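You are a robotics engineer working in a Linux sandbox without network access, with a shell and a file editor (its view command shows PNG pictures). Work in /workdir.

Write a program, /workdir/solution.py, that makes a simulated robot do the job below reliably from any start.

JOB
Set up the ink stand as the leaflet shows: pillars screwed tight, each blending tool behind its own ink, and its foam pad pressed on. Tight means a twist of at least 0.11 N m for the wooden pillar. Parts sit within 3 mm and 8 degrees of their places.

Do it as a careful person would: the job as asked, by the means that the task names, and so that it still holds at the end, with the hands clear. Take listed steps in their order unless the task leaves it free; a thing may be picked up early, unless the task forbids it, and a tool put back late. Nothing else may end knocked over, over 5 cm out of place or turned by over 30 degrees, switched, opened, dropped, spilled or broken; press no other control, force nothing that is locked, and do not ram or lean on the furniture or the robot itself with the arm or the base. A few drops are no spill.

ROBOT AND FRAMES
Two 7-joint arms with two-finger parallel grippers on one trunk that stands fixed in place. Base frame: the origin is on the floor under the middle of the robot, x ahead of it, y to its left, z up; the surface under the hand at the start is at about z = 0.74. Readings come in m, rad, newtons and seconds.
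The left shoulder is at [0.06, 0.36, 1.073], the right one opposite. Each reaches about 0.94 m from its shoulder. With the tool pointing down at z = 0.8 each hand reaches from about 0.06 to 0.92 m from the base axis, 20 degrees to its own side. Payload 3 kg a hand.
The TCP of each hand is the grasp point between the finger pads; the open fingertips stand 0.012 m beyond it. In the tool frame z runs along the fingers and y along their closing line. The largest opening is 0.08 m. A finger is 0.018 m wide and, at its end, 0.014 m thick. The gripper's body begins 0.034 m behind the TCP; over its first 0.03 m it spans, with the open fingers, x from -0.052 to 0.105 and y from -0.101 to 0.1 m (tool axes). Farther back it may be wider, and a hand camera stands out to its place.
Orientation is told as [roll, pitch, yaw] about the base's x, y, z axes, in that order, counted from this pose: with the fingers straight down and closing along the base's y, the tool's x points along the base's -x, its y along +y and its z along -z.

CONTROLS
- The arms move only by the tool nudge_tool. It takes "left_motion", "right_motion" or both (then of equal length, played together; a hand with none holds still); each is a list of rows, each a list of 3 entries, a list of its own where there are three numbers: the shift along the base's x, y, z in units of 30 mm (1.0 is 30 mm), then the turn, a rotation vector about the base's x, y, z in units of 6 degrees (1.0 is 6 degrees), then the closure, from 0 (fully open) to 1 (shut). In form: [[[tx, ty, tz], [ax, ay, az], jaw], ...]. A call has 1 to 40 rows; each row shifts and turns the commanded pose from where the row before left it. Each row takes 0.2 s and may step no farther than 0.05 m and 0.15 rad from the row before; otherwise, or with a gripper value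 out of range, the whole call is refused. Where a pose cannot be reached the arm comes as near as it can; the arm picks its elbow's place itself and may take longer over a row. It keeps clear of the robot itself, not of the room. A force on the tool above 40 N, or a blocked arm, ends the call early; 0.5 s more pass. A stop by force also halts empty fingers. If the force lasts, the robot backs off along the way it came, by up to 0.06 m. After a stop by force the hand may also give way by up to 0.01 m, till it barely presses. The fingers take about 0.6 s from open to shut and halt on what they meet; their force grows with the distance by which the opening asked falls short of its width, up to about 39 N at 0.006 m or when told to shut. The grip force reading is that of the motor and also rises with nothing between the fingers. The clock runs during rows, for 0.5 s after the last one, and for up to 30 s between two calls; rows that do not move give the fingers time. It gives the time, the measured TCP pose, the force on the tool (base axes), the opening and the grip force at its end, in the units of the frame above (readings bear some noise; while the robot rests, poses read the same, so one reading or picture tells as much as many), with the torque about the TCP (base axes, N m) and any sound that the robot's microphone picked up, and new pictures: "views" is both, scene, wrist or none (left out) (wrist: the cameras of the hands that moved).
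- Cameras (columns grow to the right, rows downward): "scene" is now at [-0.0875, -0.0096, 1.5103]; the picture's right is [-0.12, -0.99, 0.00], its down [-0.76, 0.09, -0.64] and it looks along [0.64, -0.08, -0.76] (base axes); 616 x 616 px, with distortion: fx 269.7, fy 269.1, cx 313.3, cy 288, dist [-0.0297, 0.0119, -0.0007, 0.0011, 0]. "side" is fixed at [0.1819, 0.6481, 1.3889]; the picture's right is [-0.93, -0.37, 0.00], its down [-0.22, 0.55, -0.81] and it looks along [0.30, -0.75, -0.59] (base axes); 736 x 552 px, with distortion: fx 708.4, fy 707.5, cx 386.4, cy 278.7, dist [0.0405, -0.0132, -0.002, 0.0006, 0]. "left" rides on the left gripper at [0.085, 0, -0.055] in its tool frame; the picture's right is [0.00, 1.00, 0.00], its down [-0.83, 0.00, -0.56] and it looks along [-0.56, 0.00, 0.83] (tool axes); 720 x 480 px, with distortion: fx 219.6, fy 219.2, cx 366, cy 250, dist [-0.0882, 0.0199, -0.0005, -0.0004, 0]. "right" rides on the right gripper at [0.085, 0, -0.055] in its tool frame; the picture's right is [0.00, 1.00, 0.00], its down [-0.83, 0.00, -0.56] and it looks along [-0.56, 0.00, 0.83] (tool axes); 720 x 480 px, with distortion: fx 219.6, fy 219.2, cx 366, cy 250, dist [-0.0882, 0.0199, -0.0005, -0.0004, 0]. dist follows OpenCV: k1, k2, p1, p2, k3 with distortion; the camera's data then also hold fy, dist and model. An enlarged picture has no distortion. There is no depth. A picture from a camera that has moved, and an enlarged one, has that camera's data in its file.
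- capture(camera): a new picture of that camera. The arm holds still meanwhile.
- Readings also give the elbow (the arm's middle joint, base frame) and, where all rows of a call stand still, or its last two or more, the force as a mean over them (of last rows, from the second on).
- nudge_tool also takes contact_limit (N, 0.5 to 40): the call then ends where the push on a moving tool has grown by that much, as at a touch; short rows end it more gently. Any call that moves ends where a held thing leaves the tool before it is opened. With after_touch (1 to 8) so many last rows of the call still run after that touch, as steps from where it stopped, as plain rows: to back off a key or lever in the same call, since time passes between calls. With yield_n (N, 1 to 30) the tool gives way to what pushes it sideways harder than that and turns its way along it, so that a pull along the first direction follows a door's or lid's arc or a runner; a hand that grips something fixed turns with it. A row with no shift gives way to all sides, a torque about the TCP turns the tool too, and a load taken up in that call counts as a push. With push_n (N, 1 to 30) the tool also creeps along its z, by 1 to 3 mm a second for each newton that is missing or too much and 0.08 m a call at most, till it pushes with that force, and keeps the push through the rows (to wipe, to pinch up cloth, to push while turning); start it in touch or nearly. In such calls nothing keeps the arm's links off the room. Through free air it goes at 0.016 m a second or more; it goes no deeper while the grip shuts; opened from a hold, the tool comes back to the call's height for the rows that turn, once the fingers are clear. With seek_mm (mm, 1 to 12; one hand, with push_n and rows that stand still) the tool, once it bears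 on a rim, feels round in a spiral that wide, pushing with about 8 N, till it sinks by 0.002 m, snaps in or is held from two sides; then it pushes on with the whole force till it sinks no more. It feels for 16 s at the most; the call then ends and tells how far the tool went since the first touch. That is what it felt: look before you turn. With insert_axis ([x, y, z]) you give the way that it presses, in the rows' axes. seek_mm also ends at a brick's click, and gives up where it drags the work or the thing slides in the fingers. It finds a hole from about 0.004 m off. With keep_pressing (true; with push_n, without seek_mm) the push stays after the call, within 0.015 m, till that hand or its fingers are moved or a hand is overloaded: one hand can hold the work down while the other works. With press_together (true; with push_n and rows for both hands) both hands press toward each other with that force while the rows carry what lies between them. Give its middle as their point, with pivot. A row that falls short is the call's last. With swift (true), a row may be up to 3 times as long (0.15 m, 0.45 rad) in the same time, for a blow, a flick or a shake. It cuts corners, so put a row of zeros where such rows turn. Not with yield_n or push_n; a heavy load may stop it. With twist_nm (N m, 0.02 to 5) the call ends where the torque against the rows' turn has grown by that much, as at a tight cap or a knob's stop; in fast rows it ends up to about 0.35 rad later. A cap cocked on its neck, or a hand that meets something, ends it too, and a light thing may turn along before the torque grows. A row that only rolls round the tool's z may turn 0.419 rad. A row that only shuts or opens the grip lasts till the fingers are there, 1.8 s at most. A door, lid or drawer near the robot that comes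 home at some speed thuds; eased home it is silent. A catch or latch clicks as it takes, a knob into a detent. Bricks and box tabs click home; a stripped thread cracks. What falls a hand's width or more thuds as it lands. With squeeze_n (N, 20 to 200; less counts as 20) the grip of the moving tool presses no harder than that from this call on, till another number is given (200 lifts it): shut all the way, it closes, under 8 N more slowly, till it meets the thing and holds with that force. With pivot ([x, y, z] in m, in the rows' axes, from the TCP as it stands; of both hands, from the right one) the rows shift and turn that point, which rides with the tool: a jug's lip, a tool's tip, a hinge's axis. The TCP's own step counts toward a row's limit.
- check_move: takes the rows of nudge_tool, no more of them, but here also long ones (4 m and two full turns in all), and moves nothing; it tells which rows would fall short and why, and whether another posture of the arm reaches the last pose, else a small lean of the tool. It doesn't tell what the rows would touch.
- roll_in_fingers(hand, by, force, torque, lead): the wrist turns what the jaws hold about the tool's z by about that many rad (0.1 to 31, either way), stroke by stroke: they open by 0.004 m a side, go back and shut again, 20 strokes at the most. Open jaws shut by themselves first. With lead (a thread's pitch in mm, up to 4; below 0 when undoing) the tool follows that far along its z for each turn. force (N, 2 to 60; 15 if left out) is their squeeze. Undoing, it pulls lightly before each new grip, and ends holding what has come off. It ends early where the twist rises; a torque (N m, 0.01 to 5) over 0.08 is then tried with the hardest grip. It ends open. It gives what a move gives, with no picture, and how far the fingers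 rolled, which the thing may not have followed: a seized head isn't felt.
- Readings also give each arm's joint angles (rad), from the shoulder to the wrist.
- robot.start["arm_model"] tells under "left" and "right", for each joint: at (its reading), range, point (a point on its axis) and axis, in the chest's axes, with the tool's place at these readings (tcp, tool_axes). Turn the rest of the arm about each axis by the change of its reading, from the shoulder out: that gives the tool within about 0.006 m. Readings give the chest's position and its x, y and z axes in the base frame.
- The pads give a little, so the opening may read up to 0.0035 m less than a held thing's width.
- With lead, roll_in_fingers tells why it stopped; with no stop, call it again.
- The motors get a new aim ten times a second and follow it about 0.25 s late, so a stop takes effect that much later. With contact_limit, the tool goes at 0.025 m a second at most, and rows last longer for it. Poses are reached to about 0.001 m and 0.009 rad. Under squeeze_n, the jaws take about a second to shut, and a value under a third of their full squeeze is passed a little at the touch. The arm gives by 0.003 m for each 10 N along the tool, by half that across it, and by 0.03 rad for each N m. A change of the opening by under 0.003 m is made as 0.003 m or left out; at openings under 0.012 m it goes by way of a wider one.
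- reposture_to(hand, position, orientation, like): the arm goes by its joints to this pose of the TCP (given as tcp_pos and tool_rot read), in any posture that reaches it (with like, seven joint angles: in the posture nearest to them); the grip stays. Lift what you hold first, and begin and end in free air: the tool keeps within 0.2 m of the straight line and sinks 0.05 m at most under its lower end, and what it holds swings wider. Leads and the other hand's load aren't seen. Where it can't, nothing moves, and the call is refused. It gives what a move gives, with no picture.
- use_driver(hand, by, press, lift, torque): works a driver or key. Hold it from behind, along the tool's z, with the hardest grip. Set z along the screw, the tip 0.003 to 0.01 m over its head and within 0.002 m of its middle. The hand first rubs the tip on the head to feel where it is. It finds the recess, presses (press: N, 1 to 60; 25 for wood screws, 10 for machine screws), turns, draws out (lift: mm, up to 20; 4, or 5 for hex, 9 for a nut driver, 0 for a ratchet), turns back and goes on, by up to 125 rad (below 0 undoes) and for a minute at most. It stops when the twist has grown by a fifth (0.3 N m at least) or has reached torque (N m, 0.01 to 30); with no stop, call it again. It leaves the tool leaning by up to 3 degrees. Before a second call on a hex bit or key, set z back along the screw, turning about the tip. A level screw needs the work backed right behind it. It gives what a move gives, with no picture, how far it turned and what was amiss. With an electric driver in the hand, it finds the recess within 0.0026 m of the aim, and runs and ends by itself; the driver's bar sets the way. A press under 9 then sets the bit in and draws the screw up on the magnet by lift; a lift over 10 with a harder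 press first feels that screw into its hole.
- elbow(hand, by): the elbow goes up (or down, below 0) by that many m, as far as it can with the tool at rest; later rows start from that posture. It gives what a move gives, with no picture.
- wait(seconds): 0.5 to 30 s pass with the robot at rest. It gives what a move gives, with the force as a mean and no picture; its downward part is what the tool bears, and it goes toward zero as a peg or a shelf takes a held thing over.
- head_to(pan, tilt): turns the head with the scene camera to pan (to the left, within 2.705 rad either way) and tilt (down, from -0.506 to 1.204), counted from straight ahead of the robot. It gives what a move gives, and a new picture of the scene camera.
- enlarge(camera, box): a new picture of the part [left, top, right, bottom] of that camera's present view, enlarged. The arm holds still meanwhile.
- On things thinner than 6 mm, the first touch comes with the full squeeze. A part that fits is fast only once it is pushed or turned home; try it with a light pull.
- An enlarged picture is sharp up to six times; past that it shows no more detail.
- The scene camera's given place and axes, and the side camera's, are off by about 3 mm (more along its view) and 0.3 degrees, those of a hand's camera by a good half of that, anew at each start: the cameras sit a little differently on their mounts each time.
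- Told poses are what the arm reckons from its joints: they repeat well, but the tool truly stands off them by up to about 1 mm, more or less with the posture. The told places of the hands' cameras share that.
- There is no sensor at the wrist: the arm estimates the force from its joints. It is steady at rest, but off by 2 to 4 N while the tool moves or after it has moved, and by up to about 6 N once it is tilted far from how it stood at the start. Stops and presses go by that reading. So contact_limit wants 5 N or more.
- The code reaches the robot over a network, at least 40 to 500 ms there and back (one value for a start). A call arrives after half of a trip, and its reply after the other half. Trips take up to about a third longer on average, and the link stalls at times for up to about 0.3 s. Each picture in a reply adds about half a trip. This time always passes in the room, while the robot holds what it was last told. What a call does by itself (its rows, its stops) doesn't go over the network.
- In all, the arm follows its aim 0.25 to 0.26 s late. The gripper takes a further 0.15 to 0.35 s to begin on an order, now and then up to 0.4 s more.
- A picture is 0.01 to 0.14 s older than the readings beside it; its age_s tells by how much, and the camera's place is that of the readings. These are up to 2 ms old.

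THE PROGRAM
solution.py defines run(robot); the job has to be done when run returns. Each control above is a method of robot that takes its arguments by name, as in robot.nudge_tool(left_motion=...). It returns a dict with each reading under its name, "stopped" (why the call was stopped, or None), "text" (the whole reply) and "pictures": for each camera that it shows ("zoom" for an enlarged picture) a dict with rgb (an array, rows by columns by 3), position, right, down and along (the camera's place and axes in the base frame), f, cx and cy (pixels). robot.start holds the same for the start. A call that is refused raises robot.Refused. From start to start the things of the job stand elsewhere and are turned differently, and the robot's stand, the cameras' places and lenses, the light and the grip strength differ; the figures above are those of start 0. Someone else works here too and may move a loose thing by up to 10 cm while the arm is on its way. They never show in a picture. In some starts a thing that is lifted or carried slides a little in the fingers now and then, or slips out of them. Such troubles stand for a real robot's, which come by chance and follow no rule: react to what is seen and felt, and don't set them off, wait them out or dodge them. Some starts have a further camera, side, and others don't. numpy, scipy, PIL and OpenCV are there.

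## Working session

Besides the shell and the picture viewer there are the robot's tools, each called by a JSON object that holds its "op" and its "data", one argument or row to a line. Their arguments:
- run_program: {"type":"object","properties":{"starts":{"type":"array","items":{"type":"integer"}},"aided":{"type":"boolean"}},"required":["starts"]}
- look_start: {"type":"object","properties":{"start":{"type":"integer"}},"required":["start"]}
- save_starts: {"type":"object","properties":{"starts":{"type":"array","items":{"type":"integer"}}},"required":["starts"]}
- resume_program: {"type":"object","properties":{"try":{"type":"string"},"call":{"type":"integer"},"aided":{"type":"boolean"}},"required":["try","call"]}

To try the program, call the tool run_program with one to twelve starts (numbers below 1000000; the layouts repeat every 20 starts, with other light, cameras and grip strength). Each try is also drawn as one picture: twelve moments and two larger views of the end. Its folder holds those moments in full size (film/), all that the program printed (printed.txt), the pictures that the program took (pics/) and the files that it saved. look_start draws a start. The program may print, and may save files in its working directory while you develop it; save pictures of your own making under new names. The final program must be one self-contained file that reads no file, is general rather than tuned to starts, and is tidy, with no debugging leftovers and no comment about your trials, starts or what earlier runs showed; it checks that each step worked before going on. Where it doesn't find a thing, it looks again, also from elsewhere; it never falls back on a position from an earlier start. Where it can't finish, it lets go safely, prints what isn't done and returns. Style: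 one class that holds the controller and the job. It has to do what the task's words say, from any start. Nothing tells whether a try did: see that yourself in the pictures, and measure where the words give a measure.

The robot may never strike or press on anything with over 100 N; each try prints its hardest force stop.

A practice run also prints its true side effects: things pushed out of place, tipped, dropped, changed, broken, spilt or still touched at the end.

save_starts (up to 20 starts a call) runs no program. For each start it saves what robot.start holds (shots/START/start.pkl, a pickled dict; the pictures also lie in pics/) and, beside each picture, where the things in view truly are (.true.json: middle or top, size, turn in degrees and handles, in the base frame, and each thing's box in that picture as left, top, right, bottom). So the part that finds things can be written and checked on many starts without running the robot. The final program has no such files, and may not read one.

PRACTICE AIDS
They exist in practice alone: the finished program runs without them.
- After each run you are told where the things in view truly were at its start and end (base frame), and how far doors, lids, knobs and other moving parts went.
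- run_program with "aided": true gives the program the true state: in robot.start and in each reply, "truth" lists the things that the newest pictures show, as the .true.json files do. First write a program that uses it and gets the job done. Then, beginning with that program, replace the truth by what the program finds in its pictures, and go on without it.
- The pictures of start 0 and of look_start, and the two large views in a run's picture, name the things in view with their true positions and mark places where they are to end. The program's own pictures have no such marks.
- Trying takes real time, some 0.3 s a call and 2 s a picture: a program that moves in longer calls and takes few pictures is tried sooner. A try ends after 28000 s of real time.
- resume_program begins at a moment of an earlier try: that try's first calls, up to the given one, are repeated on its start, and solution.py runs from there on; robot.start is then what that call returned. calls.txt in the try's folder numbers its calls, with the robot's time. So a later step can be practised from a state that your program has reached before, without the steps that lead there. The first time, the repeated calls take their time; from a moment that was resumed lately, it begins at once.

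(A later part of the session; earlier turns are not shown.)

```bash
cd /workdir && cat src/p5_job.py | sed -n 1,420p
```

```text
# ---------------------------------------------------------------- the job

ENTRY = {"pillar": 0.019, "rail": 0.022, "cube": 0.016, "tool": 0.06, "pad": 0.014}
LINE_UP = {"pillar": 0.017, "rail": 0.02, "cube": 0.009, "tool": 0.057, "pad": 0.0011}
DROPS = {"pillar": [0.0], "rail": [0.0], "cube": np.arange(0.0005, 0.015, 0.001),
         "tool": [0.0005, 0.005, 0.012, 0.02, 0.03], "pad": [0.0012, 0.003, 0.005]}
TIGHT_TORQUE, PAD_PRESS, DRAG_PRESS = 0.16, 11, 7
SLACK, SLIDE, NUDGE = 0.0026, 0.01, 0.004
WAY_DOWN, ALL_ROUND = np.linspace(0, 0.1, 5), np.arange(24) * np.pi / 12
MOST_SETBACKS, MOST_MOVES = 10, 70


def clearance(kind, pose):
    """How far a thing has to rise from where it rests to be free."""
    return ENTRY["tool"] if kind == "tool" and tilt_of(pose) < 0.5 else 0.012


class Setback(Exception):
    """A step did not work; the robot looks around again and has another go."""


class InkStand:
    """Controls the robot and does the job."""

    def __init__(self, robot):
        self.robot = robot
        self.readings = dict(robot.start)
        self.arms = {hand: arm_of(robot.start, hand) for hand in HANDS}
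        self.lenses = dict(robot.start["pictures"])
        self.mounts = dict.fromkeys(HANDS, CAMERA_MOUNT)
        self.gains = dict.fromkeys(self.lenses, (1, 1, 1))
        self.jaws = dict.fromkeys(HANDS, 0.0)
        self.working = None
        self.held = None
        self.plates = {}
        self.fixtures = {}
        self.things = []
        self.order = None
        self.out_of_reach = []
        self.failed_grips = []
        self.shoves = []
        self.misses = collections.Counter()
        self.surveys = self.moves = self.setbacks = 0

    # ---- moving

    def call(self, control, **arguments):
        reply = getattr(self.robot, control)(**arguments)
        self.readings.update(reply)
        return reply.get("stopped")

    def tool(self, hand):
        rotation = Rotation.from_euler("xyz", self.readings[hand + "_tool_rot"]).as_matrix()
        return frame(rotation @ DOWN, self.readings[hand + "_tcp_pos"])

    def opening(self, hand):
        return self.readings[hand + "_opening"]

    def play(self, hand, rows, **options):
        return self.call("nudge_tool", **{hand + "_motion": rows}, **options)

    def move(self, hand, goal, stride=0.02, **options):
        rows = rows_between(self.tool(hand), goal, self.jaws[hand], stride)
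        return self.play(hand, rows + still_rows(1, self.jaws[hand]), **options)

    def feel_to(self, hand, goal, limit, slack):
        """Moves gently till the hand meets something; tells whether it got near enough to the goal."""
        for _ in range(2):
            self.move(hand, goal, contact_limit=limit)
            if apart(self.tool(hand), goal) < slack:
                return True
        return False

    def settle(self, hand, goal, lever=0.05):
        """Creeps to a nearby pose; the joints stick, so that may take several small moves."""
        for attempt in range(6):
            error = difference(goal, self.tool(hand)) * [1, 1, 0.6, lever, lever, lever]
            if np.abs(error).max() < 0.00025 + 0.00005 * attempt or self.move(hand, goal):
                return

    def set_opening(self, hand, opening, **options):
        self.jaws[hand] = float(np.clip(1 - opening / 0.08, 0, 1))
        self.play(hand, still_rows(2, self.jaws[hand]), **options)

    def solids(self, without=None):
        parts = list(self.fixtures.items()) + [(t.kind, t.pose) for t in self.things if t is not without]
        return [solid for kind, pose in parts for solid in placed(SOLIDS[kind], pose)]

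    def use(self, hand):
        """Only one hand at a time works over the table."""
        if self.working not in (None, hand):
            self.park(self.working)
        self.working = hand

    def park(self, hand):
        self.travel(hand, frame(DOWN, (0.39, 0.57 * SIDE[hand], 1.08)))

    def travel(self, hand, goal):
        """Takes a hand, with what it holds, up, over everything else and down to a pose."""
        self.use(hand)
        points, gaps = hand_skin(round(80 * (1 - self.jaws[hand]))), gauge(self.solids(self.held))
        if self.held:
            points = np.r_[hand_skin(40), apply(self.held.in_hand, skin(SOLIDS[self.held.kind]))]
        stopped, floor, longest = None, TABLE_Z, LONGEST_SWEEP
        for _ in range(14):
            if np.linalg.norm(difference(goal, self.tool(hand)) * [1, 1, 0, 0.1, 0.1, 0.1]) < 0.014:
                stopped = self.move(hand, goal, contact_limit=15)
                break
            sweep = next_sweep(self.arms[hand], self.readings[hand + "_joint angles"],
                               np.array([self.tool(hand), goal]), floor, longest, points, gaps)
            if sweep is None:
                break
            try:
                stopped = self.move(hand, sweep.start, 0.045) or self.call(
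                    "reposture_to", hand=hand, position=sweep.end[:3, 3].tolist(), like=sweep.posture.tolist(),
                    orientation=Rotation.from_matrix(sweep.end[:3, :3] @ DOWN).as_euler("xyz").tolist())
            except self.robot.Refused:
                floor, longest = min(sweep.level + 0.04, TABLE_Z + 0.3), 0.65 * longest
            if stopped:
                break
        short = not stopped and np.abs(difference(goal, self.tool(hand)) * [1, 1, 1, 0.1, 0.1, 0.1]).max() > 0.006
        if short or "blocked" in str(stopped):
            self.out_of_reach.append((hand, goal))
        if short or stopped:
            raise Setback(stopped or f"the {hand} arm finds no way there")

    # ---- looking

    def look(self, camera, points):
        """An enlarged view that takes in the points."""
        lens, screens = self.lenses[camera], []
        if camera in HANDS:
            pose = self.tool(camera) @ self.mounts[camera]
            screens = placed(hand_solids(self.opening(camera)), self.tool(camera))
        else:
            pose = camera_pose(lens)
        local = apply(inverse(pose), points)
        flat = np.clip(local[:, :2] / np.maximum(local[:, 2:], 0.01), -2, 2)
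        square = (flat ** 2).sum(1, keepdims=True)
        pixels = lens["f"] * flat * (1 + lens["dist"][0] * square + lens["dist"][1] * square ** 2)
        size = np.array(lens["rgb"].shape[1::-1])
        low = np.clip(pixels.min(0) + [lens["cx"], lens["cy"]], 0, size - 60)
        high = np.clip(pixels.max(0) + [lens["cx"], lens["cy"]], low + 60, size)
        picture = self.robot.enlarge(camera=camera, box=[int(v) for v in (*low, *high)])["pictures"]["zoom"]
        return make_view(picture, pose, self.gains[camera], screens)

    def look_at(self, camera, kind, pose, margin):
        shape = [(name, middle, half + margin) for name, middle, half in SOLIDS[kind]]
        return self.look(camera, apply(pose, corners_of(shape)))

    def hold_camera(self, hand, place, yaw, pitch):
        """Brings a hand's camera to a place over the kit, or as near to it as the arm reaches with ease."""
        plate, arm = self.fixtures["plate"], self.arms[hand]
        rotation = plate[:3, :3] @ spin(z=np.radians(yaw)) @ spin(y=np.radians(pitch)) @ DOWN
        spot = apply(plate, place) - rotation @ CAMERA_MOUNT[:3, 3]
        easy = arm.points[0] + 0.5 * unit(spot - arm.points[0])
        tools = np.array([frame(rotation, (*point[:2], spot[2])) for point in np.linspace(spot, easy, 12)])
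        self.travel(hand, tools[np.argmax(follow(arm, easy_postures(arm, tools), tools)[1] < 4)])

    def balance(self, camera, plate, views):
        """Sets a camera's colour gains so that the plate looks grey."""
        colours = paint_samples("plate", "white", plate, views) / self.gains[camera]
        colours = colours[colours.max(1) <= max(245, np.percentile(colours.max(1), 20))]
        self.gains[camera] = 1 / np.median(colours / colours.mean(1, keepdims=True), 0)

    def find_kit(self):
        """Finds the plate, the rack and the leaflet with the head, and reads the order of the inks."""
        for hand in HANDS:
            self.park(hand)
        area = box(0.28, 0.95, -0.5, 0.5, TABLE_Z, TABLE_Z + 0.05)
        for pan, tilt in ((0, 0.85), (0.2, 0.7), (-0.2, 0.7), (0, 0.6)):
            self.call("head_to", pan=pan, tilt=tilt)
            self.lenses["scene"] = self.readings["pictures"]["scene"]
            view = self.look("scene", corners_of([area]) + [0, pan, 0])
            grid = tiles(shift(z=TABLE_Z - TABLE_LEVEL), (0.3, 0.85), (-0.4, 0.4), 0.01)
            plate, quality = find_flat("plate", [spin(z=a) for a in np.linspace(-0.6, 0.6, 17)], grid, 0.01, view)
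            if quality < 0.6:
                continue
            self.balance("scene", plate, [view])
            view = self.look("scene", apply(plate, corners_of([box(0.1, 0.4, -0.36, 0.4, 0, 0.2)])))
            leans = [plate[:3, :3] @ spin(z=a) @ spin(y=-np.pi / 3) for a in np.linspace(-0.4, 0.4, 17)]
            grid = tiles(plate @ shift(z=LEAFLET_LEVEL), (0.15, 0.5), (-0.35, 0.35), 0.01)
            leaflet, _ = find_flat("leaflet", leans, grid, 0.01, view)
            self.order = None if leaflet is None else read_order(leaflet, self.look_at("scene", "leaflet", leaflet, 0))
            if self.order:
                self.fixtures = {"plate": plate, "board": plate, "leaflet": leaflet}
                return
        raise Setback("the base plate or the leaflet cannot be seen")

    def calibrate(self, hand):
        """Looks at the plate from four sides to learn where it is and how the camera sits on the hand."""
        side, plate, views = -SIDE[hand], self.fixtures["plate"], []
        for place, yaw, pitch in (((-0.06, 0, 0.2), 0, 0), ((-0.04, -0.04 * side, 0.17), 45 * side, 22),
                                  ((0, -0.11 * side, 0.19), 90 * side, 0), ((0.03, -0.04 * side, 0.2), 130 * side, 10)):
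            self.hold_camera(hand, place, yaw, pitch)
            views.append(self.look_at(hand, "plate", plate, 0.012))
        grid = tiles(frame(plate[:3, :3], (*plate[:2, 3], TABLE_Z - TABLE_LEVEL)), (-0.1, 0.1), (-0.1, 0.1), 0.005)
        plate, quality = find_flat("plate", [spin(z=heading(plate[:3, 0]))], grid, 0.005, views[0])
        if quality > 0.4:
            level = frame(spin(z=heading(plate[:3, 0])), (*plate[:2, 3], TABLE_Z - TABLE_LEVEL))
            plate, correction, quality = fit_mount(level, views)
        if quality < 0.6:
            raise Setback(f"the {hand} hand's camera does not show the base plate")
        self.mounts[hand] = self.mounts[hand] @ correction
        self.plates[hand] = self.fixtures["plate"] = self.fixtures["board"] = plate
        self.balance(hand, plate, views)

    def overviews(self, hand):
        """Wide views of the hand's half of the table, each time from other places."""
        if hand not in self.plates:
            self.calibrate(hand)
        views = []
        for k, y in enumerate((0.06, 0.24, 0.42)):
            x, pitch = ((-0.09, 8), (0.06, 30), (-0.02, 18))[(k % 2 + self.surveys) % 3]
            self.hold_camera(hand, (x, y * SIDE[hand], 0.31), 0, pitch)
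            area = box(-0.21, 0.25, -0.28, 0.28, BOARD_LEVEL, BOARD_LEVEL)
            views.append(self.look(hand, apply(self.plates[hand] @ shift(y=0.9 * y * SIDE[hand]), corners_of([area]))))
        return views

    def follow_plate(self, views):
        """Should the board have slid, takes note of where the plate and all that is built on it now are."""
        plate = self.fixtures["plate"]
        turns = [frame(plate[:3, :3] @ spin(z=angle)) for angle in (-0.06, 0, 0.06)]
        others = likely_poses("plate", turns, tiles(plate, (-0.07, 0.07), (-0.07, 0.07), 0.005), views, 0.005)
        seen = [judged("plate", guess, views, [0.01, 0.01, 0.0001, 0.0005, 0.0005, 0.05], 0.005)
                for guess in [plate] + [pose for pose, _ in itertools.islice(others, 4)]]
        now = best_of(seen[0], seen[1:])
        if now.merit > 0.4 and np.linalg.norm(difference(now.pose, plate) * [1, 1, 0, 0, 0, 0.15]) > 0.003:
            motion = now.pose @ inverse(plate)
            self.fixtures["plate"] = self.fixtures["board"] = now.pose
            self.plates = {hand: motion @ pose for hand, pose in self.plates.items()}
            for thing in self.things:
                thing.pose = motion @ thing.pose

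    def survey(self):
        """Finds all the parts that are not in their places yet."""
        hands = sorted(HANDS, key=lambda hand: hand != self.working)
        views = [view for hand in hands for view in self.overviews(hand)]
        self.surveys += 1
        self.follow_plate(views)
        plate = self.fixtures["plate"]
        region = plate, (-0.22, 0.28), (-0.6, 0.6)
        grid = tiles(plate @ shift(z=RACK_LEVEL), *region[1:], 0.006)
        guesses = itertools.islice(likely_poses("rack", [frame(plate[:3, :3])], grid, views, 0.006), 12)
        racks = [judged("rack", guess, views, [0.01, 0.01, 0.0001, 0.0005, 0.0005, 0.1], 0.007) for guess, _ in guesses]
        rack = max(racks, key=lambda thing: thing.merit, default=None)
        if rack and rack.merit > 0.5:
            self.fixtures["rack"] = rack.pose
        self.things = [thing for thing in self.things if thing.seat is not None]
        ground = self.solids()
        views = [behind(view, [solid for solid in ground if inverse(solid[1])[2, 3] > plate[2, 3] - 0.01])
                 for view in views]
        found = []
        seen = [sighting(kind, shift(z=rise) @ self.seat_pose(kind, seat, self.working), views)
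                for kind in self.unfinished()[:1] for seat in self.free_seats(kind) for rise in (0, 0.007)]
        for rests in (USUAL_RESTS, OTHER_RESTS):
            for kind in rests:
                sure = [thing for thing in found if thing.merit > 0.76]
                wanted = COUNT[kind] - sum(thing.kind == kind for thing in self.things + sure)
                if wanted:
                    known = self.things + [thing for thing in sure if thing.merit > 0.84]
                    seen += sightings(kind, rests[kind], region, ground, views, known, wanted)
                    found = distinct(seen, self.things, views)
        self.things += found
        for thing in found:
            if self.seat_for(thing) is None:
                thing.hue = None

    def inspect(self, hand, thing, *other_poses):
        """Measures a thing from close by; it is near where it was or near one of the other poses."""
        solids = self.solids(thing)
        views = [behind(self.look_at(hand, thing.kind, thing.pose, 0.015), solids)]
        seen = best_of(sighting(thing.kind, thing.pose, views), (sighting(thing.kind, p, views) for p in other_poses))
        if thing.kind == "pad" and tilt_of(thing.pose) < 0.5:
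            seen = best_of(flat_pad(thing.pose[:3, 3], solids, views), [seen], 0.1)
        if seen.merit < 0.45 and seen.quality < 0.75:
            raise Setback(f"the {thing.kind} is not where it was")
        thing.pose = seen.pose
        if seen.hue is not None and seen.merit > 0.8 * seen.quality:
            thing.hue = seen.hue

    def study(self, hand, thing, *other_poses):
        """Measures a thing from a safe height, from a side where little is in the way of the camera."""
        plate, solids = self.plates[hand], self.solids(thing)
        body = apply(shift(z=0.01) @ thing.pose, skin(SOLIDS[thing.kind][:1]))
        places = {yaw: apply(inverse(plate), thing.pose[:3, 3]) + spin(z=np.radians(yaw)) @ [-0.11, 0, 0.187]
                  for yaw in SIDE[hand] * np.array([0, -45, 45, -90, -130])}
        yaw = min(places, key=lambda yaw: hidden(solids, body, apply(plate, places[yaw]), 0).mean() + abs(yaw) / 300)
        self.jaws[hand] = 1 - (WIDTH[thing.kind] + 0.012) / 0.08
        self.hold_camera(hand, places[yaw], yaw, 0)
        self.inspect(hand, thing, *other_poses)

    def inspect_held(self, hand, also=np.zeros((0, 3))):
        """Measures how the held thing sits in the fingers; the view also takes in the points given."""
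        thing, tool = self.held, self.tool(hand)
        view = self.look(hand, np.r_[apply(tool @ thing.in_hand, 1.3 * corners_of(SOLIDS[thing.kind])), also])
        soft = thing.kind == "pad"
        squash = np.diag([1, self.opening(hand) / WIDTH["pad"] if soft else 1, 1, 1])

        def attempt(slide, x=0.0, lean=0.0, swivel=0.03 if soft else 0.1):
            start = shift(z=-slide) @ tool @ frame(spin(y=lean), (x, 0, 0))
            guess = start @ squash @ thing.in_hand
            freedom = [0.0004, 0.0004, 0.002] if soft else [0.002, 0.0005, 0.004]
            pose, quality = fit(thing.kind, guess, [view], freedom + [0.015, swivel, 0.015], 0.003, tool[:3, :3])
            return SimpleNamespace(pose=stepped(start @ thing.in_hand, difference(pose, guess)), merit=quality)

        slides = np.arange(0, {"pillar": 0.022, "pad": 0.007}.get(thing.kind, 0.01), 0.003)
        seen = best_of(best_of(attempt(0.0, swivel=0.01), [attempt(0.0)]), map(attempt, slides[1:]))
        if seen.merit < 0.65 and not soft:
            others = itertools.product((0, 0.005, 0.01), (-0.005, 0, 0.005), (-0.2, 0, 0.2))
            seen = best_of(seen, itertools.starmap(attempt, others))
        if seen.merit < 0.35:
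            raise Setback(f"the {thing.kind} does not sit well in the fingers")
        thing.pose, thing.in_hand = seen.pose, inverse(tool) @ seen.pose
        return view

    def gripped(self, hand):
        least, most = PINCHES[self.held.kind]
        return least < self.opening(hand) < most

    def check_grip(self, hand):
        if not self.gripped(hand):
            raise Setback(f"the {self.held.kind} is not in the fingers")

    # ---- planning

    def hands_near(self, thing):
        return sorted(HANDS, key=lambda hand: np.linalg.norm(thing.pose[:3, 3] - self.arms[hand].points[0]))

    def seated(self, kind):
        return [thing for thing in self.things if thing.kind == kind and thing.seat is not None]

    def loose(self, kind):
        return [thing for thing in self.things if thing.kind == kind and thing.seat is None]

    def free_seats(self, kind):
        return [seat for seat in range(COUNT[kind]) if all(thing.seat != seat for thing in self.seated(kind))]

    def seat_for(self, thing):
        """The number of the place where a loose thing belongs, or None if its colour is unclear."""
        free = self.free_seats(thing.kind)
        if "ink" not in PAINTS[thing.kind]:
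            return free[0]
        others = [other for other in self.loose(thing.kind) if other is not thing]
        ink = name_inks([other.hue for other in [thing] + others], [self.order[k] for k in free])[0]
        return ink and self.order.index(ink)

    def seat_pose(self, kind, seat, hand):
        rail_top = PILLAR_LENGTH + RAIL_THICKNESS
        place = {"plate": (0, 0, 0), "pillar": (STUD_X, STUD_Y * (-1) ** seat, PILLAR_LENGTH / 2),
                 "rail": (STUD_X, 0, rail_top - RAIL_THICKNESS / 2),
                 "cube": (POCKET_X, PLACES_Y[seat], 0.01 - POCKET_DEPTH),
                 "tool": (STUD_X, PLACES_Y[seat], rail_top + HEAD_HEIGHT / 2),
                 "pad": (STUD_X, PLACES_Y[seat], rail_top + HEAD_HEIGHT + PAD_HEIGHT / 2)}[kind]
        return self.plates[hand] @ shift(*place)

    def blocker(self, thing):
        """Another loose thing that lies where this one belongs, or None."""
        body = body_of(thing.kind, self.seat_pose(thing.kind, self.seat_for(thing), "right"))
        return next((other for other in self.things if other.seat is None and other is not thing
                     and distance_to(placed(SOLIDS[other.kind], other.pose), body).min() < 0.001), None)

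    def free_spots(self, thing):
        """A few spots on the plate or the board with level room for a thing, the handiest first."""
        plate, solids = self.fixtures["plate"], self.solids(thing)
        solids += placed([box(-0.05, -0.014, -0.11, 0.11, 0, 0.005)], plate)
        spots = np.concatenate(tiles(plate, (-0.1, 0.14), (-0.34, 0.34), 0.02))
        spots[:, 2] = surface_under(solids, spots)
        for radius, angle in itertools.product((0.015, 0.03), np.arange(12) * np.pi / 6):
            around = spots + radius * np.array([np.cos(angle), np.sin(angle), 0])
            spots = spots[np.abs(surface_under(solids, around) - spots[:, 2]) < 0.001]
        spots = spots[(distance_to(solids, spots + 0.04 * UP) > 0.039) & (spots[:, 2] < plate[2, 3] + 0.002)]
        goal = self.seat_pose(thing.kind, self.seat_for(thing) or 0, "right")
        costs = np.linalg.norm(spots - (goal[:3, 3] + thing.pose[:3, 3]) / 2, axis=1)
        if thing.kind != "pillar":
            costs -= 8 * np.minimum(distance_to(solids, spots + 0.13 * UP), 0.125)
        chosen = []
        for spot in spots[np.argsort(costs)]:
            if all(np.linalg.norm(spot - other) > 0.07 for other in chosen):
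                chosen.append(spot)
        return chosen[:4]

    def stopovers(self, thing):
        """Groups of poses in which to set a thing down to grip it anew, the most useful first."""
        if thing.kind == "rail":
            yield from ([self.fixtures["plate"] @ shift(-0.015, y, 0.0045)] for y in (0, 0.06, -0.06))
            return
        spots = self.free_spots(thing)
        for tilt in {"pillar": [0, np.pi / 2], "tool": [1.42, 1.9]}.get(thing.kind, [0, 0.5, np.pi / 2, 1.8]):
            height = foot_depth(thing.kind, spin(y=tilt)) + 0.0005
            sectors = (np.arange(12).reshape(4, 3) + 5 * self.moves) * np.pi / 6
            for yaws, spot in itertools.product(sectors if tilt else sectors[:1], spots):
                yield [frame(spin(z=yaw) @ spin(y=tilt), spot + height * UP)
                       for yaw in (yaws if tilt or thing.kind == "cube" else [0])]

    def eligible(self, hand, tool):
        """Whether a pose points downward, keeps away from the other arm and has not been tried in vain."""
        return tool[2, 2] < -0.05 and abs(tool[2, 1]) < 0.6 and tool[1, 3] * SIDE[hand] > -0.33 \
            and not any(side == hand and alike(tool, other) for side, other in self.out_of_reach)

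    def best_pose(self, hand, tools, opening, gaps, like, drops=(0.0,)):
        """Of these tool poses, raised by one of the drops, the one with a free view, most room and least strain."""
        best, points = (np.inf, None), hand_skin(round(1000 * opening))
        tools = np.array([tool for tool in tools if self.eligible(hand, tool)])
        if not len(tools):
            return best
        costs = strains(self.arms[hand], tools, gaps) + 4 * np.abs(tools[:, 2, 1])
        costs += 0.15 * np.linalg.norm(tools[:, :3, :3] - like[:3, :3], axis=(1, 2))
        costs += [3 * sum(alike(tool, other) for other in self.failed_grips) for tool in tools]
        for cost, tool in sorted(zip(costs, tools), key=lambda pair: pair[0]):
            for drop in drops:
                if cost + 150 * drop >= best[0]:
                    break
                pose = shift(z=drop) @ tool
                room, way = gaps(apply(pose, points), 0.008), [shift(z=z) @ raised(pose, 0.025) for z in WAY_DOWN]
                if room.min() > 0.0009 and gaps(apply(way[0], SIGHT_LINE), 0.01).min() > 0.009 \
                        and all(gaps(apply(above, points), 0.002).min() > 0.0009 for above in way):
                    total = cost + 150 * drop + 1.5 * ((1 - room / 0.008) ** 3).sum()
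```

```bash
cd /workdir && sed -n 420,860p src/p5_job.py
```

```text
                    total = cost + 150 * drop + 1.5 * ((1 - room / 0.008) ** 3).sum()
                    best = min(best, (total, pose), key=lambda pair: pair[0])
                    break
        return best

    def placing(self, hand, thing, grip, goals, final, like):
        tools = [pose @ grip for goal in goals for pose in variants(thing.kind, goal)]
        drops = DROPS[thing.kind] if final or thing.kind == "pillar" else (0.0, 0.003, 0.007)
        return self.best_pose(hand, tools, WIDTH[thing.kind] + 0.006, gauge(self.solids(thing)), like, drops)

    def way_out(self, kind, pose, tool):
        """The shift that frees a thing: up from where it rests and, where it reaches under the rail, out from there."""
        rail, rise = self.seat_pose("rail", 0, "right"), (clearance(kind, pose) + 0.013) * UP
        body = apply(inverse(rail), body_of(kind, pose))
        if not self.seated("rail") or body[:, 2].max() > 0 or (np.abs(body[:, :2]) > [0.026, 0.148]).any(1).all():
            return rise
        side = np.sign(apply(inverse(rail), tool[:3, 3])[0])
        return rise + side * rail[:3, 0] * (0.028 - (side * body[:, 0]).min())

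    def pickings(self, thing, pose):
        """The ways to take a thing at a pose, the easiest first; a slanting thing may be taken as if it were level."""
        kind, solids, ways = thing.kind, self.solids(thing), []
        gaps = gauge(solids + placed(SOLIDS[kind], pose))
        stances = [(unsunk(kind, levelled(pose), solids), False)]
        stances += [(flattened(kind, pose), True)] * (0.07 < tilt_of(pose) < 0.6)
        for (stance, rough), hand, (cost, grip) in itertools.product(stances, HANDS, grips(kind)):
            exact = not rough and {"pillar": grip[2, 2] < -0.99, "rail": cost < 1, "cube": True, "tool": cost < 2,
                                   "pad": grip[2, 2] < -0.8}[kind]
            cost += 4 * np.linalg.norm(pose[:3, 3] - self.arms[hand].points[0]) + 0.7 * (hand != self.working)
            tools, drops = [variant @ grip for variant in variants(kind, stance)], (0, 0.002) if rough else (0,)
            effort, pick, opening = min(((*self.best_pose(hand, tools, opening, gaps, self.tool(hand), drops), opening)
                                         for opening in WIDTH[kind] + np.array([0.012, 0.006])),
                                        key=lambda option: option[0])
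            if pick is None:
                continue
            out = self.way_out(kind, stance, pick)
            if not out[:2].any() or gaps(apply(shift(*out) @ pick, hand_skin(40)), 0.002).min() > 0.0009:
                ways.append(SimpleNamespace(cost=cost + effort + 6 * rough, hand=hand, grip=grip, opening=opening,
                                            pick=pick, stance=stance, exact=exact))
        return sorted(ways, key=lambda way: way.cost)

    def transfer(self, thing, ways, goals, final):
        """The best of the ways to take a thing with which it can be put at one of the goals, or None."""
        best, least = None, np.inf
        for way in ways:
            if way.cost < least and (way.exact or not final):
                effort, place = self.placing(way.hand, thing, way.grip, goals, final, way.pick)
                if way.cost + effort < least:
                    best, least = SimpleNamespace(**vars(way), place=place, goals=goals, final=final), way.cost + effort
        return best

    def plan(self, thing):
        """How to take a thing to its place or, where it is not due or no grip allows that, to a stopover."""
        seat = self.seat_for(thing)
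        if seat is None:
            return None
        ways, due = self.pickings(thing, thing.pose), thing.kind == self.unfinished()[0] and not self.blocker(thing)
        direct = due and self.transfer(thing, ways, [self.seat_pose(thing.kind, seat, "right")], True)
        detours = (self.transfer(thing, ways, goals, False) for goals in self.stopovers(thing))
        return direct or next(filter(None, detours), None)

    # ---- handling

    def pick(self, thing, plan):
        """Looks at a thing from just above it, takes it and lifts it. Gives the plan as it then stands, or None."""
        for attempt in range(4):
            hand, hover, expected = plan.hand, raised(plan.pick, 0.035), thing.pose
            self.jaws[hand] = 1 - plan.opening / 0.08
            self.travel(hand, hover)
            self.inspect(hand, thing)
            plan = self.plan(thing)
            if plan is None:
                return None
            same_grip = np.abs(difference(raised(plan.pick, 0.035), hover) * [30, 30, 30, 1, 1, 1]).max() < 0.6
            confirmed = attempt >= 2 and apart(thing.pose, expected) < 0.0015
            if hand == plan.hand and (same_grip or confirmed):
                self.jaws[hand] = 1 - plan.opening / 0.08
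                self.travel(hand, raised(plan.pick, 0.035))
                thing.origin = plan.stance
                try:
                    self.grasp(hand, thing, plan.pick)
                except Setback:
                    self.failed_grips.append(plan.pick)
                    raise
                return plan
        raise Setback(f"the {thing.kind} looks different from every side")

    def grasp(self, hand, thing, pose):
        if not self.feel_to(hand, pose, 12, 0.003):
            raise Setback(f"something is in the way of the fingers at the {thing.kind}")
        if apart(self.tool(hand), pose) > 0.0007:
            self.move(hand, pose)
        self.set_opening(hand, 0, squeeze_n=20 if thing.kind in ("cube", "pad") else 200)
        thing.in_hand = inverse(self.tool(hand)) @ thing.origin
        thing.in_hand[1, 3] = 0
        self.held = thing
        self.check_grip(hand)
        out = self.way_out(thing.kind, thing.origin, pose)
        stopped = self.move(hand, shift(z=out[2]) @ pose, 0.012)
        if out[:2].any() and not stopped:
            stopped = self.move(hand, shift(*out) @ pose, contact_limit=10)
            thing.origin = shift(*(self.tool(hand) - pose)[:2, 3]) @ thing.origin
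        if stopped:
            raise Setback(stopped)

    def aim(self, hand, goals, final, entry):
        """Brings the held thing over a goal; gives the tool's pose for letting go of it there."""
        thing = self.held
        self.check_grip(hand)
        for lean in (0, 0.04, 0.08, 0.12) if thing.kind == "cube" else (0,):
            leaning = [goal @ shift(z=-0.01) @ frame(spin(y=-lean)) @ shift(z=0.01) for goal in goals]
            _, place = self.placing(hand, thing, inverse(thing.in_hand), leaning, final, self.tool(hand))
            if place is not None:
                self.travel(hand, shift(z=entry) @ place)
                return place
        raise Setback(f"the {thing.kind} cannot be set down as it is held")

    def surroundings(self, kind, seat, hand):
        wide, close = box(-0.07, 0.04, -0.04, 0.04, -0.03, 0), box(-0.03, 0.03, -0.03, 0.03, -0.02, 0)
        return apply(self.seat_pose(kind, seat, hand), corners_of([wide if kind == "pillar" else close]))

    def seat_in(self, view, hand, thing, seat):
        """A thing's place, as the view shows the part that is to take it; only a cube or a pad may hide that part."""
        host = HOST[thing.kind]
        goal, expected = self.seat_pose(thing.kind, seat, hand), self.seat_pose(host, seat, hand)
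        view.screens += [solid for other in self.things if other.kind != host or apart(other.pose, expected) > 0.02
                         for solid in placed(SOLIDS[other.kind], other.pose)]
        pose, quality = fit(host, expected, [view], [0.001, 0.001, 0.0002, 0.0005, 0.0005, 0.002], 0.003)
        if quality > 0.35:
            return pose @ inverse(expected) @ goal
        if thing is self.held and thing.kind not in ("cube", "pad"):
            raise Setback(f"the {host} is not where it was")
        return goal

    def measure_seat(self, hand, seat):
        """Measures the held thing and its place in one view."""
        view = self.inspect_held(hand, self.surroundings(self.held.kind, seat, hand))
        return self.seat_in(view, hand, self.held, seat)

    def insert(self, hand, seat):
        """Lowers the held thing into its place, feeling for the way in where it sticks; gives that place."""
        kind, entry = self.held.kind, ENTRY[self.held.kind]
        short = {"pillar": 0.0075, "tool": 0.006}.get(kind, 0.002)
        self.aim(hand, [self.seat_pose(kind, seat, hand)], True, entry + SLIDE)
        for _ in range(3):
            goal = self.measure_seat(hand, seat)
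            place = self.aim(hand, [goal], True, entry)
            drop = (place @ self.held.in_hand)[2, 3] - goal[2, 3]
            self.settle(hand, shift(z=max(0, LINE_UP[kind] - drop)) @ place, 0.1 if kind == "rail" else 0.04)
            if drop < LINE_UP[kind]:
                self.move(hand, place, contact_limit=10)
            self.check_grip(hand)
            if self.tool(hand)[2, 3] > place[2, 3] + short and kind in ("pillar", "rail", "cube"):
                self.play(hand, still_rows(2, self.jaws[hand]), push_n=12, seek_mm=3, insert_axis=[0, 0, -1])
            if self.tool(hand)[2, 3] < place[2, 3] + short:
                return goal
            self.move(hand, shift(z=entry) @ place)
        raise Setback(f"the {kind} does not go into its place")

    def release(self, hand):
        thing, self.held = self.held, None
        thing.pose = self.tool(hand) @ thing.in_hand
        self.set_opening(hand, max(self.opening(hand), WIDTH[thing.kind]) + 0.006)

    def withdraw(self, hand):
        self.move(hand, raised(self.tool(hand), 0.04), 0.014)

    def set_down(self, hand, goals):
        entry = clearance(self.held.kind, goals[0])
        self.aim(hand, goals, False, entry + SLIDE)
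        with contextlib.suppress(Setback):
            self.inspect_held(hand)
        if not self.feel_to(hand, self.aim(hand, goals, False, entry + SLIDE), 8, 0.015):
            raise Setback(f"something is in the way of the {self.held.kind}")
        self.release(hand)
        self.withdraw(hand)

    def screw_tight(self, hand, goal):
        """Turns the pillar that stands on a stud until it is tight."""
        self.move(hand, frame(spin(z=heading(-self.tool(hand)[:3, 0])) @ DOWN, goal[:3, 3] + 0.028 * UP))
        for _ in range(4):
            stopped = self.call("roll_in_fingers", hand=hand, by=25, torque=TIGHT_TORQUE, lead=1.0)
            self.jaws[hand] = 1 - self.opening(hand) / 0.08
            if stopped and "torque asked" in stopped:
                return
        raise Setback("the pillar does not get tight")

    def touch_pose(self, hand, thing, point, slide, yaws=ALL_ROUND, opening=0.0, also=()):
        """A pose with the fingertips at a point, from which they have room to slide a thing, or None."""
        gaps = gauge([(shape, into @ shift(*share * slide), half)
                      for shape, into, half in self.solids(thing) for share in (0, 0.5, 1)] + list(also))
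        groups = touches(point, heading(slide) + yaws)
        poses = (self.best_pose(hand, tools, opening, gaps, self.tool(hand), (0, 0.003))[1] for tools in groups)
        return next((pose for pose in poses if pose is not None), None)

    def press(self, hand, thing, slide, force=DRAG_PRESS, lead=0.0):
        """Presses on the top of a thing with the shut fingertips, then drags it; tells whether it could."""
        top = np.r_[thing.pose[:2, 3], body_of(thing.kind, thing.pose)[:, 2].max() + 0.001]
        pose = self.touch_pose(hand, thing, top + lead * unit(slide), slide)
        if pose is None:
            return False
        self.set_opening(hand, 0, squeeze_n=200)
        self.travel(hand, shift(z=0.008) @ pose)
        idle = self.readings[hand + "_contact_force"][2]
        self.move(hand, pose, contact_limit=6)
        self.play(hand, still_rows(8, 1.0), push_n=force)
        felt = self.readings[hand + "_contact_force"][2] - idle
        rows = rows_between(shift(*(self.tool(hand) - pose)[:2, 3]), shift(*slide), 1.0, 0.003)
        self.play(hand, rows + still_rows(5, 1.0), push_n=DRAG_PRESS, contact_limit=2 * DRAG_PRESS)
        self.withdraw(hand)
        self.set_opening(hand, WIDTH[thing.kind] + 0.012)
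        if felt < force - DRAG_PRESS:
            raise Setback(f"the {thing.kind} did not take the press")
        return True

    def push(self, hand, thing, slide, opening):
        """Pushes a thing along with the shut fingertips, or draws it with one open finger; tells whether it could."""
        way, body = unit(slide), body_of(thing.kind, thing.pose)
        point = np.r_[thing.pose[:2, 3], body[:, 2].min() + 0.002]
        point += (((body - point) @ way).min() + (opening / 2 - 0.005 if opening else -0.02)) * way
        yaws = ALL_ROUND[6::12] if opening else ALL_ROUND[::6] if thing.kind == "pad" else ALL_ROUND
        pose = self.touch_pose(hand, thing, point, slide + 0.008 * way, yaws, opening,
                               placed(SOLIDS[thing.kind], thing.pose))
        if pose is None:
            return False
        self.set_opening(hand, opening, squeeze_n=200)
        self.travel(hand, raised(pose, 0.03))
        if self.feel_to(hand, pose, 8, 0.003):
            self.feel_to(hand, shift(*slide + 0.008 * way) @ pose, 8, 0.003)
        self.withdraw(hand)
        return True

    def shove(self, thing):
        """Slides a thing that the fingers cannot get around to where there is more room; tells whether it could."""
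        solids, body = self.solids(thing), body_of(thing.kind, shift(z=0.004) @ thing.pose)
        halo = thing.pose[:3, 3] + skin([cylinder(0.03, 0, 0.01), cylinder(0.07, 0.04, 0.09)])

        def promise(slide):
            gaps = [distance_to(solids, body + share * slide).min() for share in np.linspace(0, 1, 5)]
            tried = any(np.linalg.norm(thing.pose[:3, 3] - start) < 0.006 and unit(slide) @ way > 0.9
                        for start, way in self.shoves)
            if tried or min(gaps) < min(gaps[0], 0) - 0.0005:
                return 0.0
            room = np.minimum(distance_to(solids, halo + slide), 0.02).mean()
            return room + bool(slide.any() and self.pickings(thing, shift(*slide) @ thing.pose))

        angles = heading(variants(thing.kind, thing.pose)[0][:3, 1]) + np.arange(16) * np.pi / 8
        slides = [length * spin(z=angle)[:, 0] for length in (0.025, 0.05) for angle in angles]
        ranking = sorted(zip(map(promise, slides), slides), key=lambda pair: -pair[0])
        slides = [slide for value, slide in ranking[:8] if value > max(promise(0 * slide), 0.5 * ranking[0][0])]
        pushes = [functools.partial(self.push, opening=opening) for opening in (0.0, 0.078)]
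        drags = [functools.partial(self.press, lead=lead) for lead in (0.0, 0.009)]
        methods = {"tool": drags, "pad": pushes}.get(thing.kind, pushes + drags)
        for method, slide, hand in itertools.product(methods, slides, self.hands_near(thing)):
            self.shoves.append((thing.pose[:3, 3], unit(slide)))
            if method(hand, thing, slide):
                return True
            self.shoves.pop()
        return False

    def make_room(self, things):
        """Takes a closer look at things that seem impossible to grip, and shoves one clear if they are."""
        for thing in things:
            self.study(self.hands_near(thing)[0], thing)
            if self.plan(thing):
                return
            if self.shove(thing):
                raise Setback(f"the {thing.kind} had to be shoved clear")
        raise Setback(f"no {self.unfinished()[0]} can be found and gripped")

    def in_place(self, hand, thing, goal, slack):
        self.inspect(hand, thing, goal)
        error = min((difference(thing.pose, pose) for pose in variants(thing.kind, goal)), key=np.linalg.norm)
        turn = np.linalg.norm(error[3:]) if thing.kind in PERIOD else tilt_of(thing.pose)
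        return max(np.hypot(error[0], error[1]), abs(error[2]) - 0.0004) < slack and turn < 0.1

    def holds_on(self, hand, pad, goal):
        """Nudges a pad aside with one open finger, and back; tells whether it tipped its tool instead of sliding."""
        start, plate, opening = pad.pose, self.plates[hand], WIDTH["pad"] + 0.012
        tools = [frame(plate[:3, :3] @ spin(z=yaw) @ DOWN, start[:3, 3] + 0.009 * UP) for yaw in (-1.57, 1.57)]
        _, around = self.best_pose(hand, tools, opening, gauge(self.solids(pad)), self.tool(hand))
        if around is None:
            raise Setback("there is no room to try whether the pad holds")
        self.travel(hand, raised(around, 0.02))
        if not self.feel_to(hand, around, 12, 0.003):
            raise Setback("something is in the way of the fingers at the pad")
        way, gap, places = plate[:3, 0], (self.opening(hand) - WIDTH["pad"]) / 2, []
        for reach in (gap + NUDGE, 0.001):
            self.move(hand, shift(*reach * way) @ around, 0.004, contact_limit=8)
            self.inspect(hand, pad, shift(*NUDGE * way) @ start)
            places.append(pad.pose[:3, 3] @ way)
        tips_back = places[0] - places[1] > NUDGE / 4
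        back = ((goal if tips_back else start) - start)[:3, 3] @ way - gap
        self.move(hand, shift(*back * way) @ around, 0.004, contact_limit=8)
        self.move(hand, around)
        self.withdraw(hand)
        return tips_back

    def press_on(self, hand, pad, seat, on_tool):
        """Presses a pad onto its tool and sets the two in the middle of their play; tells whether they sit well."""
        goal, force = shift(*(pad.pose - on_tool)[:2, 3] / 2) @ self.seat_pose("pad", seat, hand), PAD_PRESS
        for slack in (0.0015, 0.002, SLACK, SLACK):
            if not self.press(hand, pad, (goal - pad.pose)[:3, 3] * [1, 1, 0], force):
                break
            self.inspect(hand, pad, goal)
            holds = self.holds_on(hand, pad, goal)
            if self.in_place(hand, pad, goal, slack) and holds:
                return True
            force += 5 * (not holds)
        return False

    def fasten(self, hand, thing, seat, goal):
        """Screws or presses home a thing that has been put into its place, and checks how it sits."""
        if thing.kind == "pillar":
            self.screw_tight(hand, goal)
        self.withdraw(hand)
        centring = 0.0013 + 0.0004 * self.misses["pad", seat] if thing.kind == "pad" else np.inf
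        good = self.in_place(hand, thing, goal, min(centring, SLACK))
        if thing.kind == "pad" and good:
            good = self.press_on(hand, thing, seat, goal)
        for _ in range(3):
            if thing.kind == "cube" and not good and apart(thing.pose, goal) < 0.012:
                way = (goal[:3, 3] - thing.pose[:3, 3]) * [1, 1, 0] + 0.02 * thing.pose[:3, 2] * [1, 1, 0]
                if self.press(hand, thing, way):
                    self.study(hand, thing, goal)
                    good = self.in_place(hand, thing, goal, SLACK)
        thing.seat, thing.checked = seat if good else None, True
        self.misses[thing.kind, seat] += not good

    def resume(self, thing, seat):
        """Goes on with a thing that is found at its place."""
        hand, kind = self.working, thing.kind
        self.study(hand, thing)
        goal = self.seat_in(self.look(hand, self.surroundings(kind, seat, hand)), hand, thing, seat)
        if kind == "pillar":
            _, place = self.placing(hand, thing, grips(kind)[0][1], [shift(*thing.pose[:3, 3])], True, self.tool(hand))
            if place is None or np.linalg.norm(thing.pose[:2, 3] - goal[:2, 3]) > 0.004:
                return
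            self.travel(hand, raised(place, 0.03))
            self.move(hand, place, contact_limit=12)
        self.fasten(hand, thing, seat, goal)

    def advance(self, kind):
        """Moves one part of that kind into its place, or nearer to it."""
        def urgency(thing):
            on_plate = distance_to(placed(SOLIDS["plate"], self.fixtures["plate"]), thing.pose[None, :3, 3])[0] < 0.04
            seat, lying = self.seat_for(thing) or 0, tilt_of(thing.pose) > 0.8
            return self.misses[kind, seat] // 3, not on_plate, lying != (kind == "tool"), kind == "cube" and seat % 2

        things = sorted((thing for thing in self.loose(kind) if self.seat_for(thing) is not None), key=urgency)
        things = [self.blocker(thing) or thing for thing in things]
        for thing in things:
            seat = self.seat_for(thing)
            if thing.kind == kind and seat is not None and not thing.checked \
                    and apart(thing.pose, self.seat_pose(kind, seat, "right")) < 0.01:
                self.resume(thing, seat)
                if thing.seat is not None:
                    return
            plan = self.plan(thing)
            if plan:
                break
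        else:
            self.make_room(things)
            return
        plan = self.pick(thing, plan)
        if plan and plan.final:
            seat = self.seat_for(thing)
            goal = self.insert(plan.hand, seat)
            self.release(plan.hand)
            thing.pose = min(variants(kind, goal), key=lambda pose: np.linalg.norm(pose - thing.pose))
            self.fasten(plan.hand, thing, seat, goal)
        elif plan:
            self.set_down(plan.hand, plan.goals)

    def review(self):
        """Looks over the finished stand; a cube or pad that has left its place counts as loose again."""
        hand, views = self.working, []
        for y in (0.06, -0.06):
            self.hold_camera(hand, (-0.09, y, 0.21), 0, 0)
            views.append(self.look(hand, apply(self.plates[hand], corners_of([box(-0.06, 0.06, -0.12, 0.12, 0, 0.1)]))))
        for thing in self.seated("cube") + self.seated("pad"):
            seen = sighting(thing.kind, thing.pose, [behind(view, self.solids(thing)) for view in views])
            if seen.merit < 0.45 or apart(seen.pose, thing.pose) > 0.005:
                seat, thing.seat = thing.seat, None
                self.resume(thing, seat)
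        if self.unfinished():
            raise Setback("a part has left its place")

    def let_go(self):
        """Puts whatever is held back, or else on a free spot, and draws the hand clear."""
        hand, thing = self.working, self.held
        if thing:
            self.set_opening(hand, 0)
            spots = itertools.chain([[thing.origin]], self.stopovers(thing))
            for goals in itertools.takewhile(lambda _: self.held and self.gripped(hand), spots):
                with contextlib.suppress(Setback, self.robot.Refused):
                    self.set_down(hand, goals)
        if self.held and self.opening(hand) > 0.004:
            self.move(hand, shift(z=TABLE_Z + 0.014 - self.tool(hand)[2, 3]) @ self.tool(hand), contact_limit=8)
            self.release(hand)
        self.held = None
        if hand:
            self.move(hand, shift(z=max(0.0, TABLE_Z + 0.17 - self.tool(hand)[2, 3])) @ self.tool(hand))

    def unfinished(self):
        return [kind for kind in COUNT if len(self.seated(kind)) < COUNT[kind]]

    def work(self):
        """Looks around and builds on, until the stand is complete or a step does not work."""
        if not self.fixtures:
            self.find_kit()
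        self.survey()
        while self.unfinished():
            self.moves += 1
            if self.moves > MOST_MOVES:
                return
            before = sum(thing.seat is not None for thing in self.things)
            self.advance(self.unfinished()[0])
            if sum(thing.seat is not None for thing in self.things) > before:
                self.setbacks = 0
        self.review()

    def run(self):
        while self.setbacks < MOST_SETBACKS:
            try:
                self.work()
                break
            except (Setback, self.robot.Refused) as setback:
                print("Setback:", setback)
                self.setbacks += 1
                self.let_go()
        with contextlib.suppress(Setback):
            self.use(None)
        for kind in self.unfinished():
            print(f"Not done: {COUNT[kind] - len(self.seated(kind))} of {COUNT[kind]} {kind}s are not in place.")


def run(robot):
    InkStand(robot).run()
```

```bash
cd /workdir && diff src_v6/p5_job.py src/p5_job.py; for f in p1_head p2_geom p3_vision p4_find p4b_hand; do diff src_v6/$f.py src/$f.py; done
```

```text
10,11c10,11
< SLACK, SLIDE, TUG = 0.0026, 0.01, 0.007
< WAY_DOWN = np.linspace(0, 0.1, 5)
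---
> SLACK, SLIDE, NUDGE = 0.0026, 0.01, 0.004
> WAY_DOWN, ALL_ROUND = np.linspace(0, 0.1, 5), np.arange(24) * np.pi / 12
221a222,236
>     def follow_plate(self, views):
>         """Should the board have slid, takes note of where the plate and all that is built on it now are."""
>         plate = self.fixtures["plate"]
>         turns = [frame(plate[:3, :3] @ spin(z=angle)) for angle in (-0.06, 0, 0.06)]
>         others = likely_poses("plate", turns, tiles(plate, (-0.07, 0.07), (-0.07, 0.07), 0.005), views, 0.005)
>         seen = [judged("plate", guess, views, [0.01, 0.01, 0.0001, 0.0005, 0.0005, 0.05], 0.005)
>                 for guess in [plate] + [pose for pose, _ in itertools.islice(others, 4)]]
>         now = best_of(seen[0], seen[1:])
>         if now.merit > 0.4 and np.linalg.norm(difference(now.pose, plate) * [1, 1, 0, 0, 0, 0.15]) > 0.003:
>             motion = now.pose @ inverse(plate)
>             self.fixtures["plate"] = self.fixtures["board"] = now.pose
>             self.plates = {hand: motion @ pose for hand, pose in self.plates.items()}
>             for thing in self.things:
>                 thing.pose = motion @ thing.pose
> 
226a242
>         self.follow_plate(views)
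430c446,447
<             exact = not rough and {"pillar": grip[2, 2] < -0.99, "rail": cost < 1, "tool": cost < 2}.get(kind, True)
---
>             exact = not rough and {"pillar": grip[2, 2] < -0.99, "rail": cost < 1, "cube": True, "tool": cost < 2,
>                                    "pad": grip[2, 2] < -0.8}[kind]
590,591c607,608
<     def touch_pose(self, hand, thing, point, slide, turns=24, also=()):
<         """A pose with the shut fingertips at a point, from which they have room to slide a thing, or None."""
---
>     def touch_pose(self, hand, thing, point, slide, yaws=ALL_ROUND, opening=0.0, also=()):
>         """A pose with the fingertips at a point, from which they have room to slide a thing, or None."""
594,595c611,612
<         groups = touches(point, heading(slide) + np.arange(turns) * 2 * np.pi / turns)
<         poses = (self.best_pose(hand, tools, 0, gaps, self.tool(hand), (0, 0.003))[1] for tools in groups)
---
>         groups = touches(point, heading(slide) + yaws)
>         poses = (self.best_pose(hand, tools, opening, gaps, self.tool(hand), (0, 0.003))[1] for tools in groups)
618,619c635,636
<     def push(self, hand, thing, slide):
<         """Pushes a thing along from behind with the shut fingertips; tells whether there was room to try."""
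---
>     def push(self, hand, thing, slide, opening):
>         """Pushes a thing along with the shut fingertips, or draws it with one open finger; tells whether it could."""
622,623c639,641
<         point += (((body - point) @ way).min() - 0.02) * way
<         pose = self.touch_pose(hand, thing, point, slide + 0.008 * way, 4 if thing.kind == "pad" else 24,
---
>         point += (((body - point) @ way).min() + (opening / 2 - 0.005 if opening else -0.02)) * way
>         yaws = ALL_ROUND[6::12] if opening else ALL_ROUND[::6] if thing.kind == "pad" else ALL_ROUND
>         pose = self.touch_pose(hand, thing, point, slide + 0.008 * way, yaws, opening,
627c645
<         self.set_opening(hand, 0, squeeze_n=200)
---
>         self.set_opening(hand, opening, squeeze_n=200)
652c670,672
<         methods = [self.push] * (thing.kind != "tool") + [self.press, functools.partial(self.press, lead=0.009)]
---
>         pushes = [functools.partial(self.push, opening=opening) for opening in (0.0, 0.078)]
>         drags = [functools.partial(self.press, lead=lead) for lead in (0.0, 0.009)]
>         methods = {"tool": drags, "pad": pushes}.get(thing.kind, pushes + drags)
676,681d695
<     def head_fits(self, hand, pad_pose, guesses):
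<         """Fits the head of the tool under a pinched pad, from each of the guesses."""
<         solids = placed(SOLIDS["rail"], self.seat_pose("rail", 0, hand)) + placed(SOLIDS["pad"], pad_pose)
<         view = behind(self.look_at(hand, "pad", guesses[0], 0.02), solids)
<         return [fit("tool", guess, [view], [0.002, 0.002, 0.0005] + [0.01] * 3) for guess in guesses]
< 
683,689c697,704
<         """Lifts a pad a little and sets it down at the goal; tells whether its tool came along."""
<         way = next((way for way in self.pickings(pad, pad.pose) if way.hand == hand), None)
<         if way is None:
<             raise Setback("there is no room to try the pad with a pull")
<         self.jaws[hand] = 1 - way.opening / 0.08
<         self.travel(hand, raised(way.pick, 0.02))
<         if not self.feel_to(hand, way.pick, 12, 0.003):
---
>         """Nudges a pad aside with one open finger, and back; tells whether it tipped its tool instead of sliding."""
>         start, plate, opening = pad.pose, self.plates[hand], WIDTH["pad"] + 0.012
>         tools = [frame(plate[:3, :3] @ spin(z=yaw) @ DOWN, start[:3, 3] + 0.009 * UP) for yaw in (-1.57, 1.57)]
>         _, around = self.best_pose(hand, tools, opening, gauge(self.solids(pad)), self.tool(hand))
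>         if around is None:
>             raise Setback("there is no room to try whether the pad holds")
>         self.travel(hand, raised(around, 0.02))
>         if not self.feel_to(hand, around, 12, 0.003):
691,703c706,714
<         self.settle(hand, way.pick, 0.02)
<         self.set_opening(hand, 0, squeeze_n=20)
<         low, under = self.tool(hand), shift(z=-(PAD_HEIGHT + HEAD_HEIGHT) / 2) @ way.stance
<         guesses = [shift(*x * low[:2, 0]) @ under for x in (0, -0.002, 0.002)]
<         head, _ = max(self.head_fits(hand, way.stance, guesses), key=lambda result: result[1])
<         place = shift(*(goal - way.stance)[:2, 3], 0.0005) @ low
<         self.move(hand, shift(z=TUG) @ place)
<         motion = self.tool(hand) @ inverse(low)
<         (_, stayed), (_, came) = self.head_fits(hand, motion @ way.stance, [head, motion @ head])
<         pinch = self.opening(hand) / WIDTH["pad"]
<         if pinch > 0.5:
<             self.settle(hand, place, 0.02)
<         self.set_opening(hand, way.opening)
---
>         way, gap, places = plate[:3, 0], (self.opening(hand) - WIDTH["pad"]) / 2, []
>         for reach in (gap + NUDGE, 0.001):
>             self.move(hand, shift(*reach * way) @ around, 0.004, contact_limit=8)
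>             self.inspect(hand, pad, shift(*NUDGE * way) @ start)
>             places.append(pad.pose[:3, 3] @ way)
>         tips_back = places[0] - places[1] > NUDGE / 4
>         back = ((goal if tips_back else start) - start)[:3, 3] @ way - gap
>         self.move(hand, shift(*back * way) @ around, 0.004, contact_limit=8)
>         self.move(hand, around)
705c716
<         return 0.5 < pinch < 0.87 and came > stayed
---
>         return tips_back
709,716c720,726
<         goal = shift(*(pad.pose - on_tool)[:2, 3] / 2) @ self.seat_pose("pad", seat, hand)
<         if not self.press(hand, pad, np.zeros(3), PAD_PRESS + 5 * min(self.misses["pad", seat], 3)):
<             return False
<         self.inspect(hand, pad, goal)
<         for slack in (0.0013, 0.0017, SLACK):
<             if not self.holds_on(hand, pad, goal):
<                 return False
<             if self.in_place(hand, pad, goal, slack):
---
>         goal, force = shift(*(pad.pose - on_tool)[:2, 3] / 2) @ self.seat_pose("pad", seat, hand), PAD_PRESS
>         for slack in (0.0015, 0.002, SLACK, SLACK):
>             if not self.press(hand, pad, (goal - pad.pose)[:3, 3] * [1, 1, 0], force):
>                 break
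>             self.inspect(hand, pad, goal)
>             holds = self.holds_on(hand, pad, goal)
>             if self.in_place(hand, pad, goal, slack) and holds:
717a728
>             force += 5 * (not holds)
```

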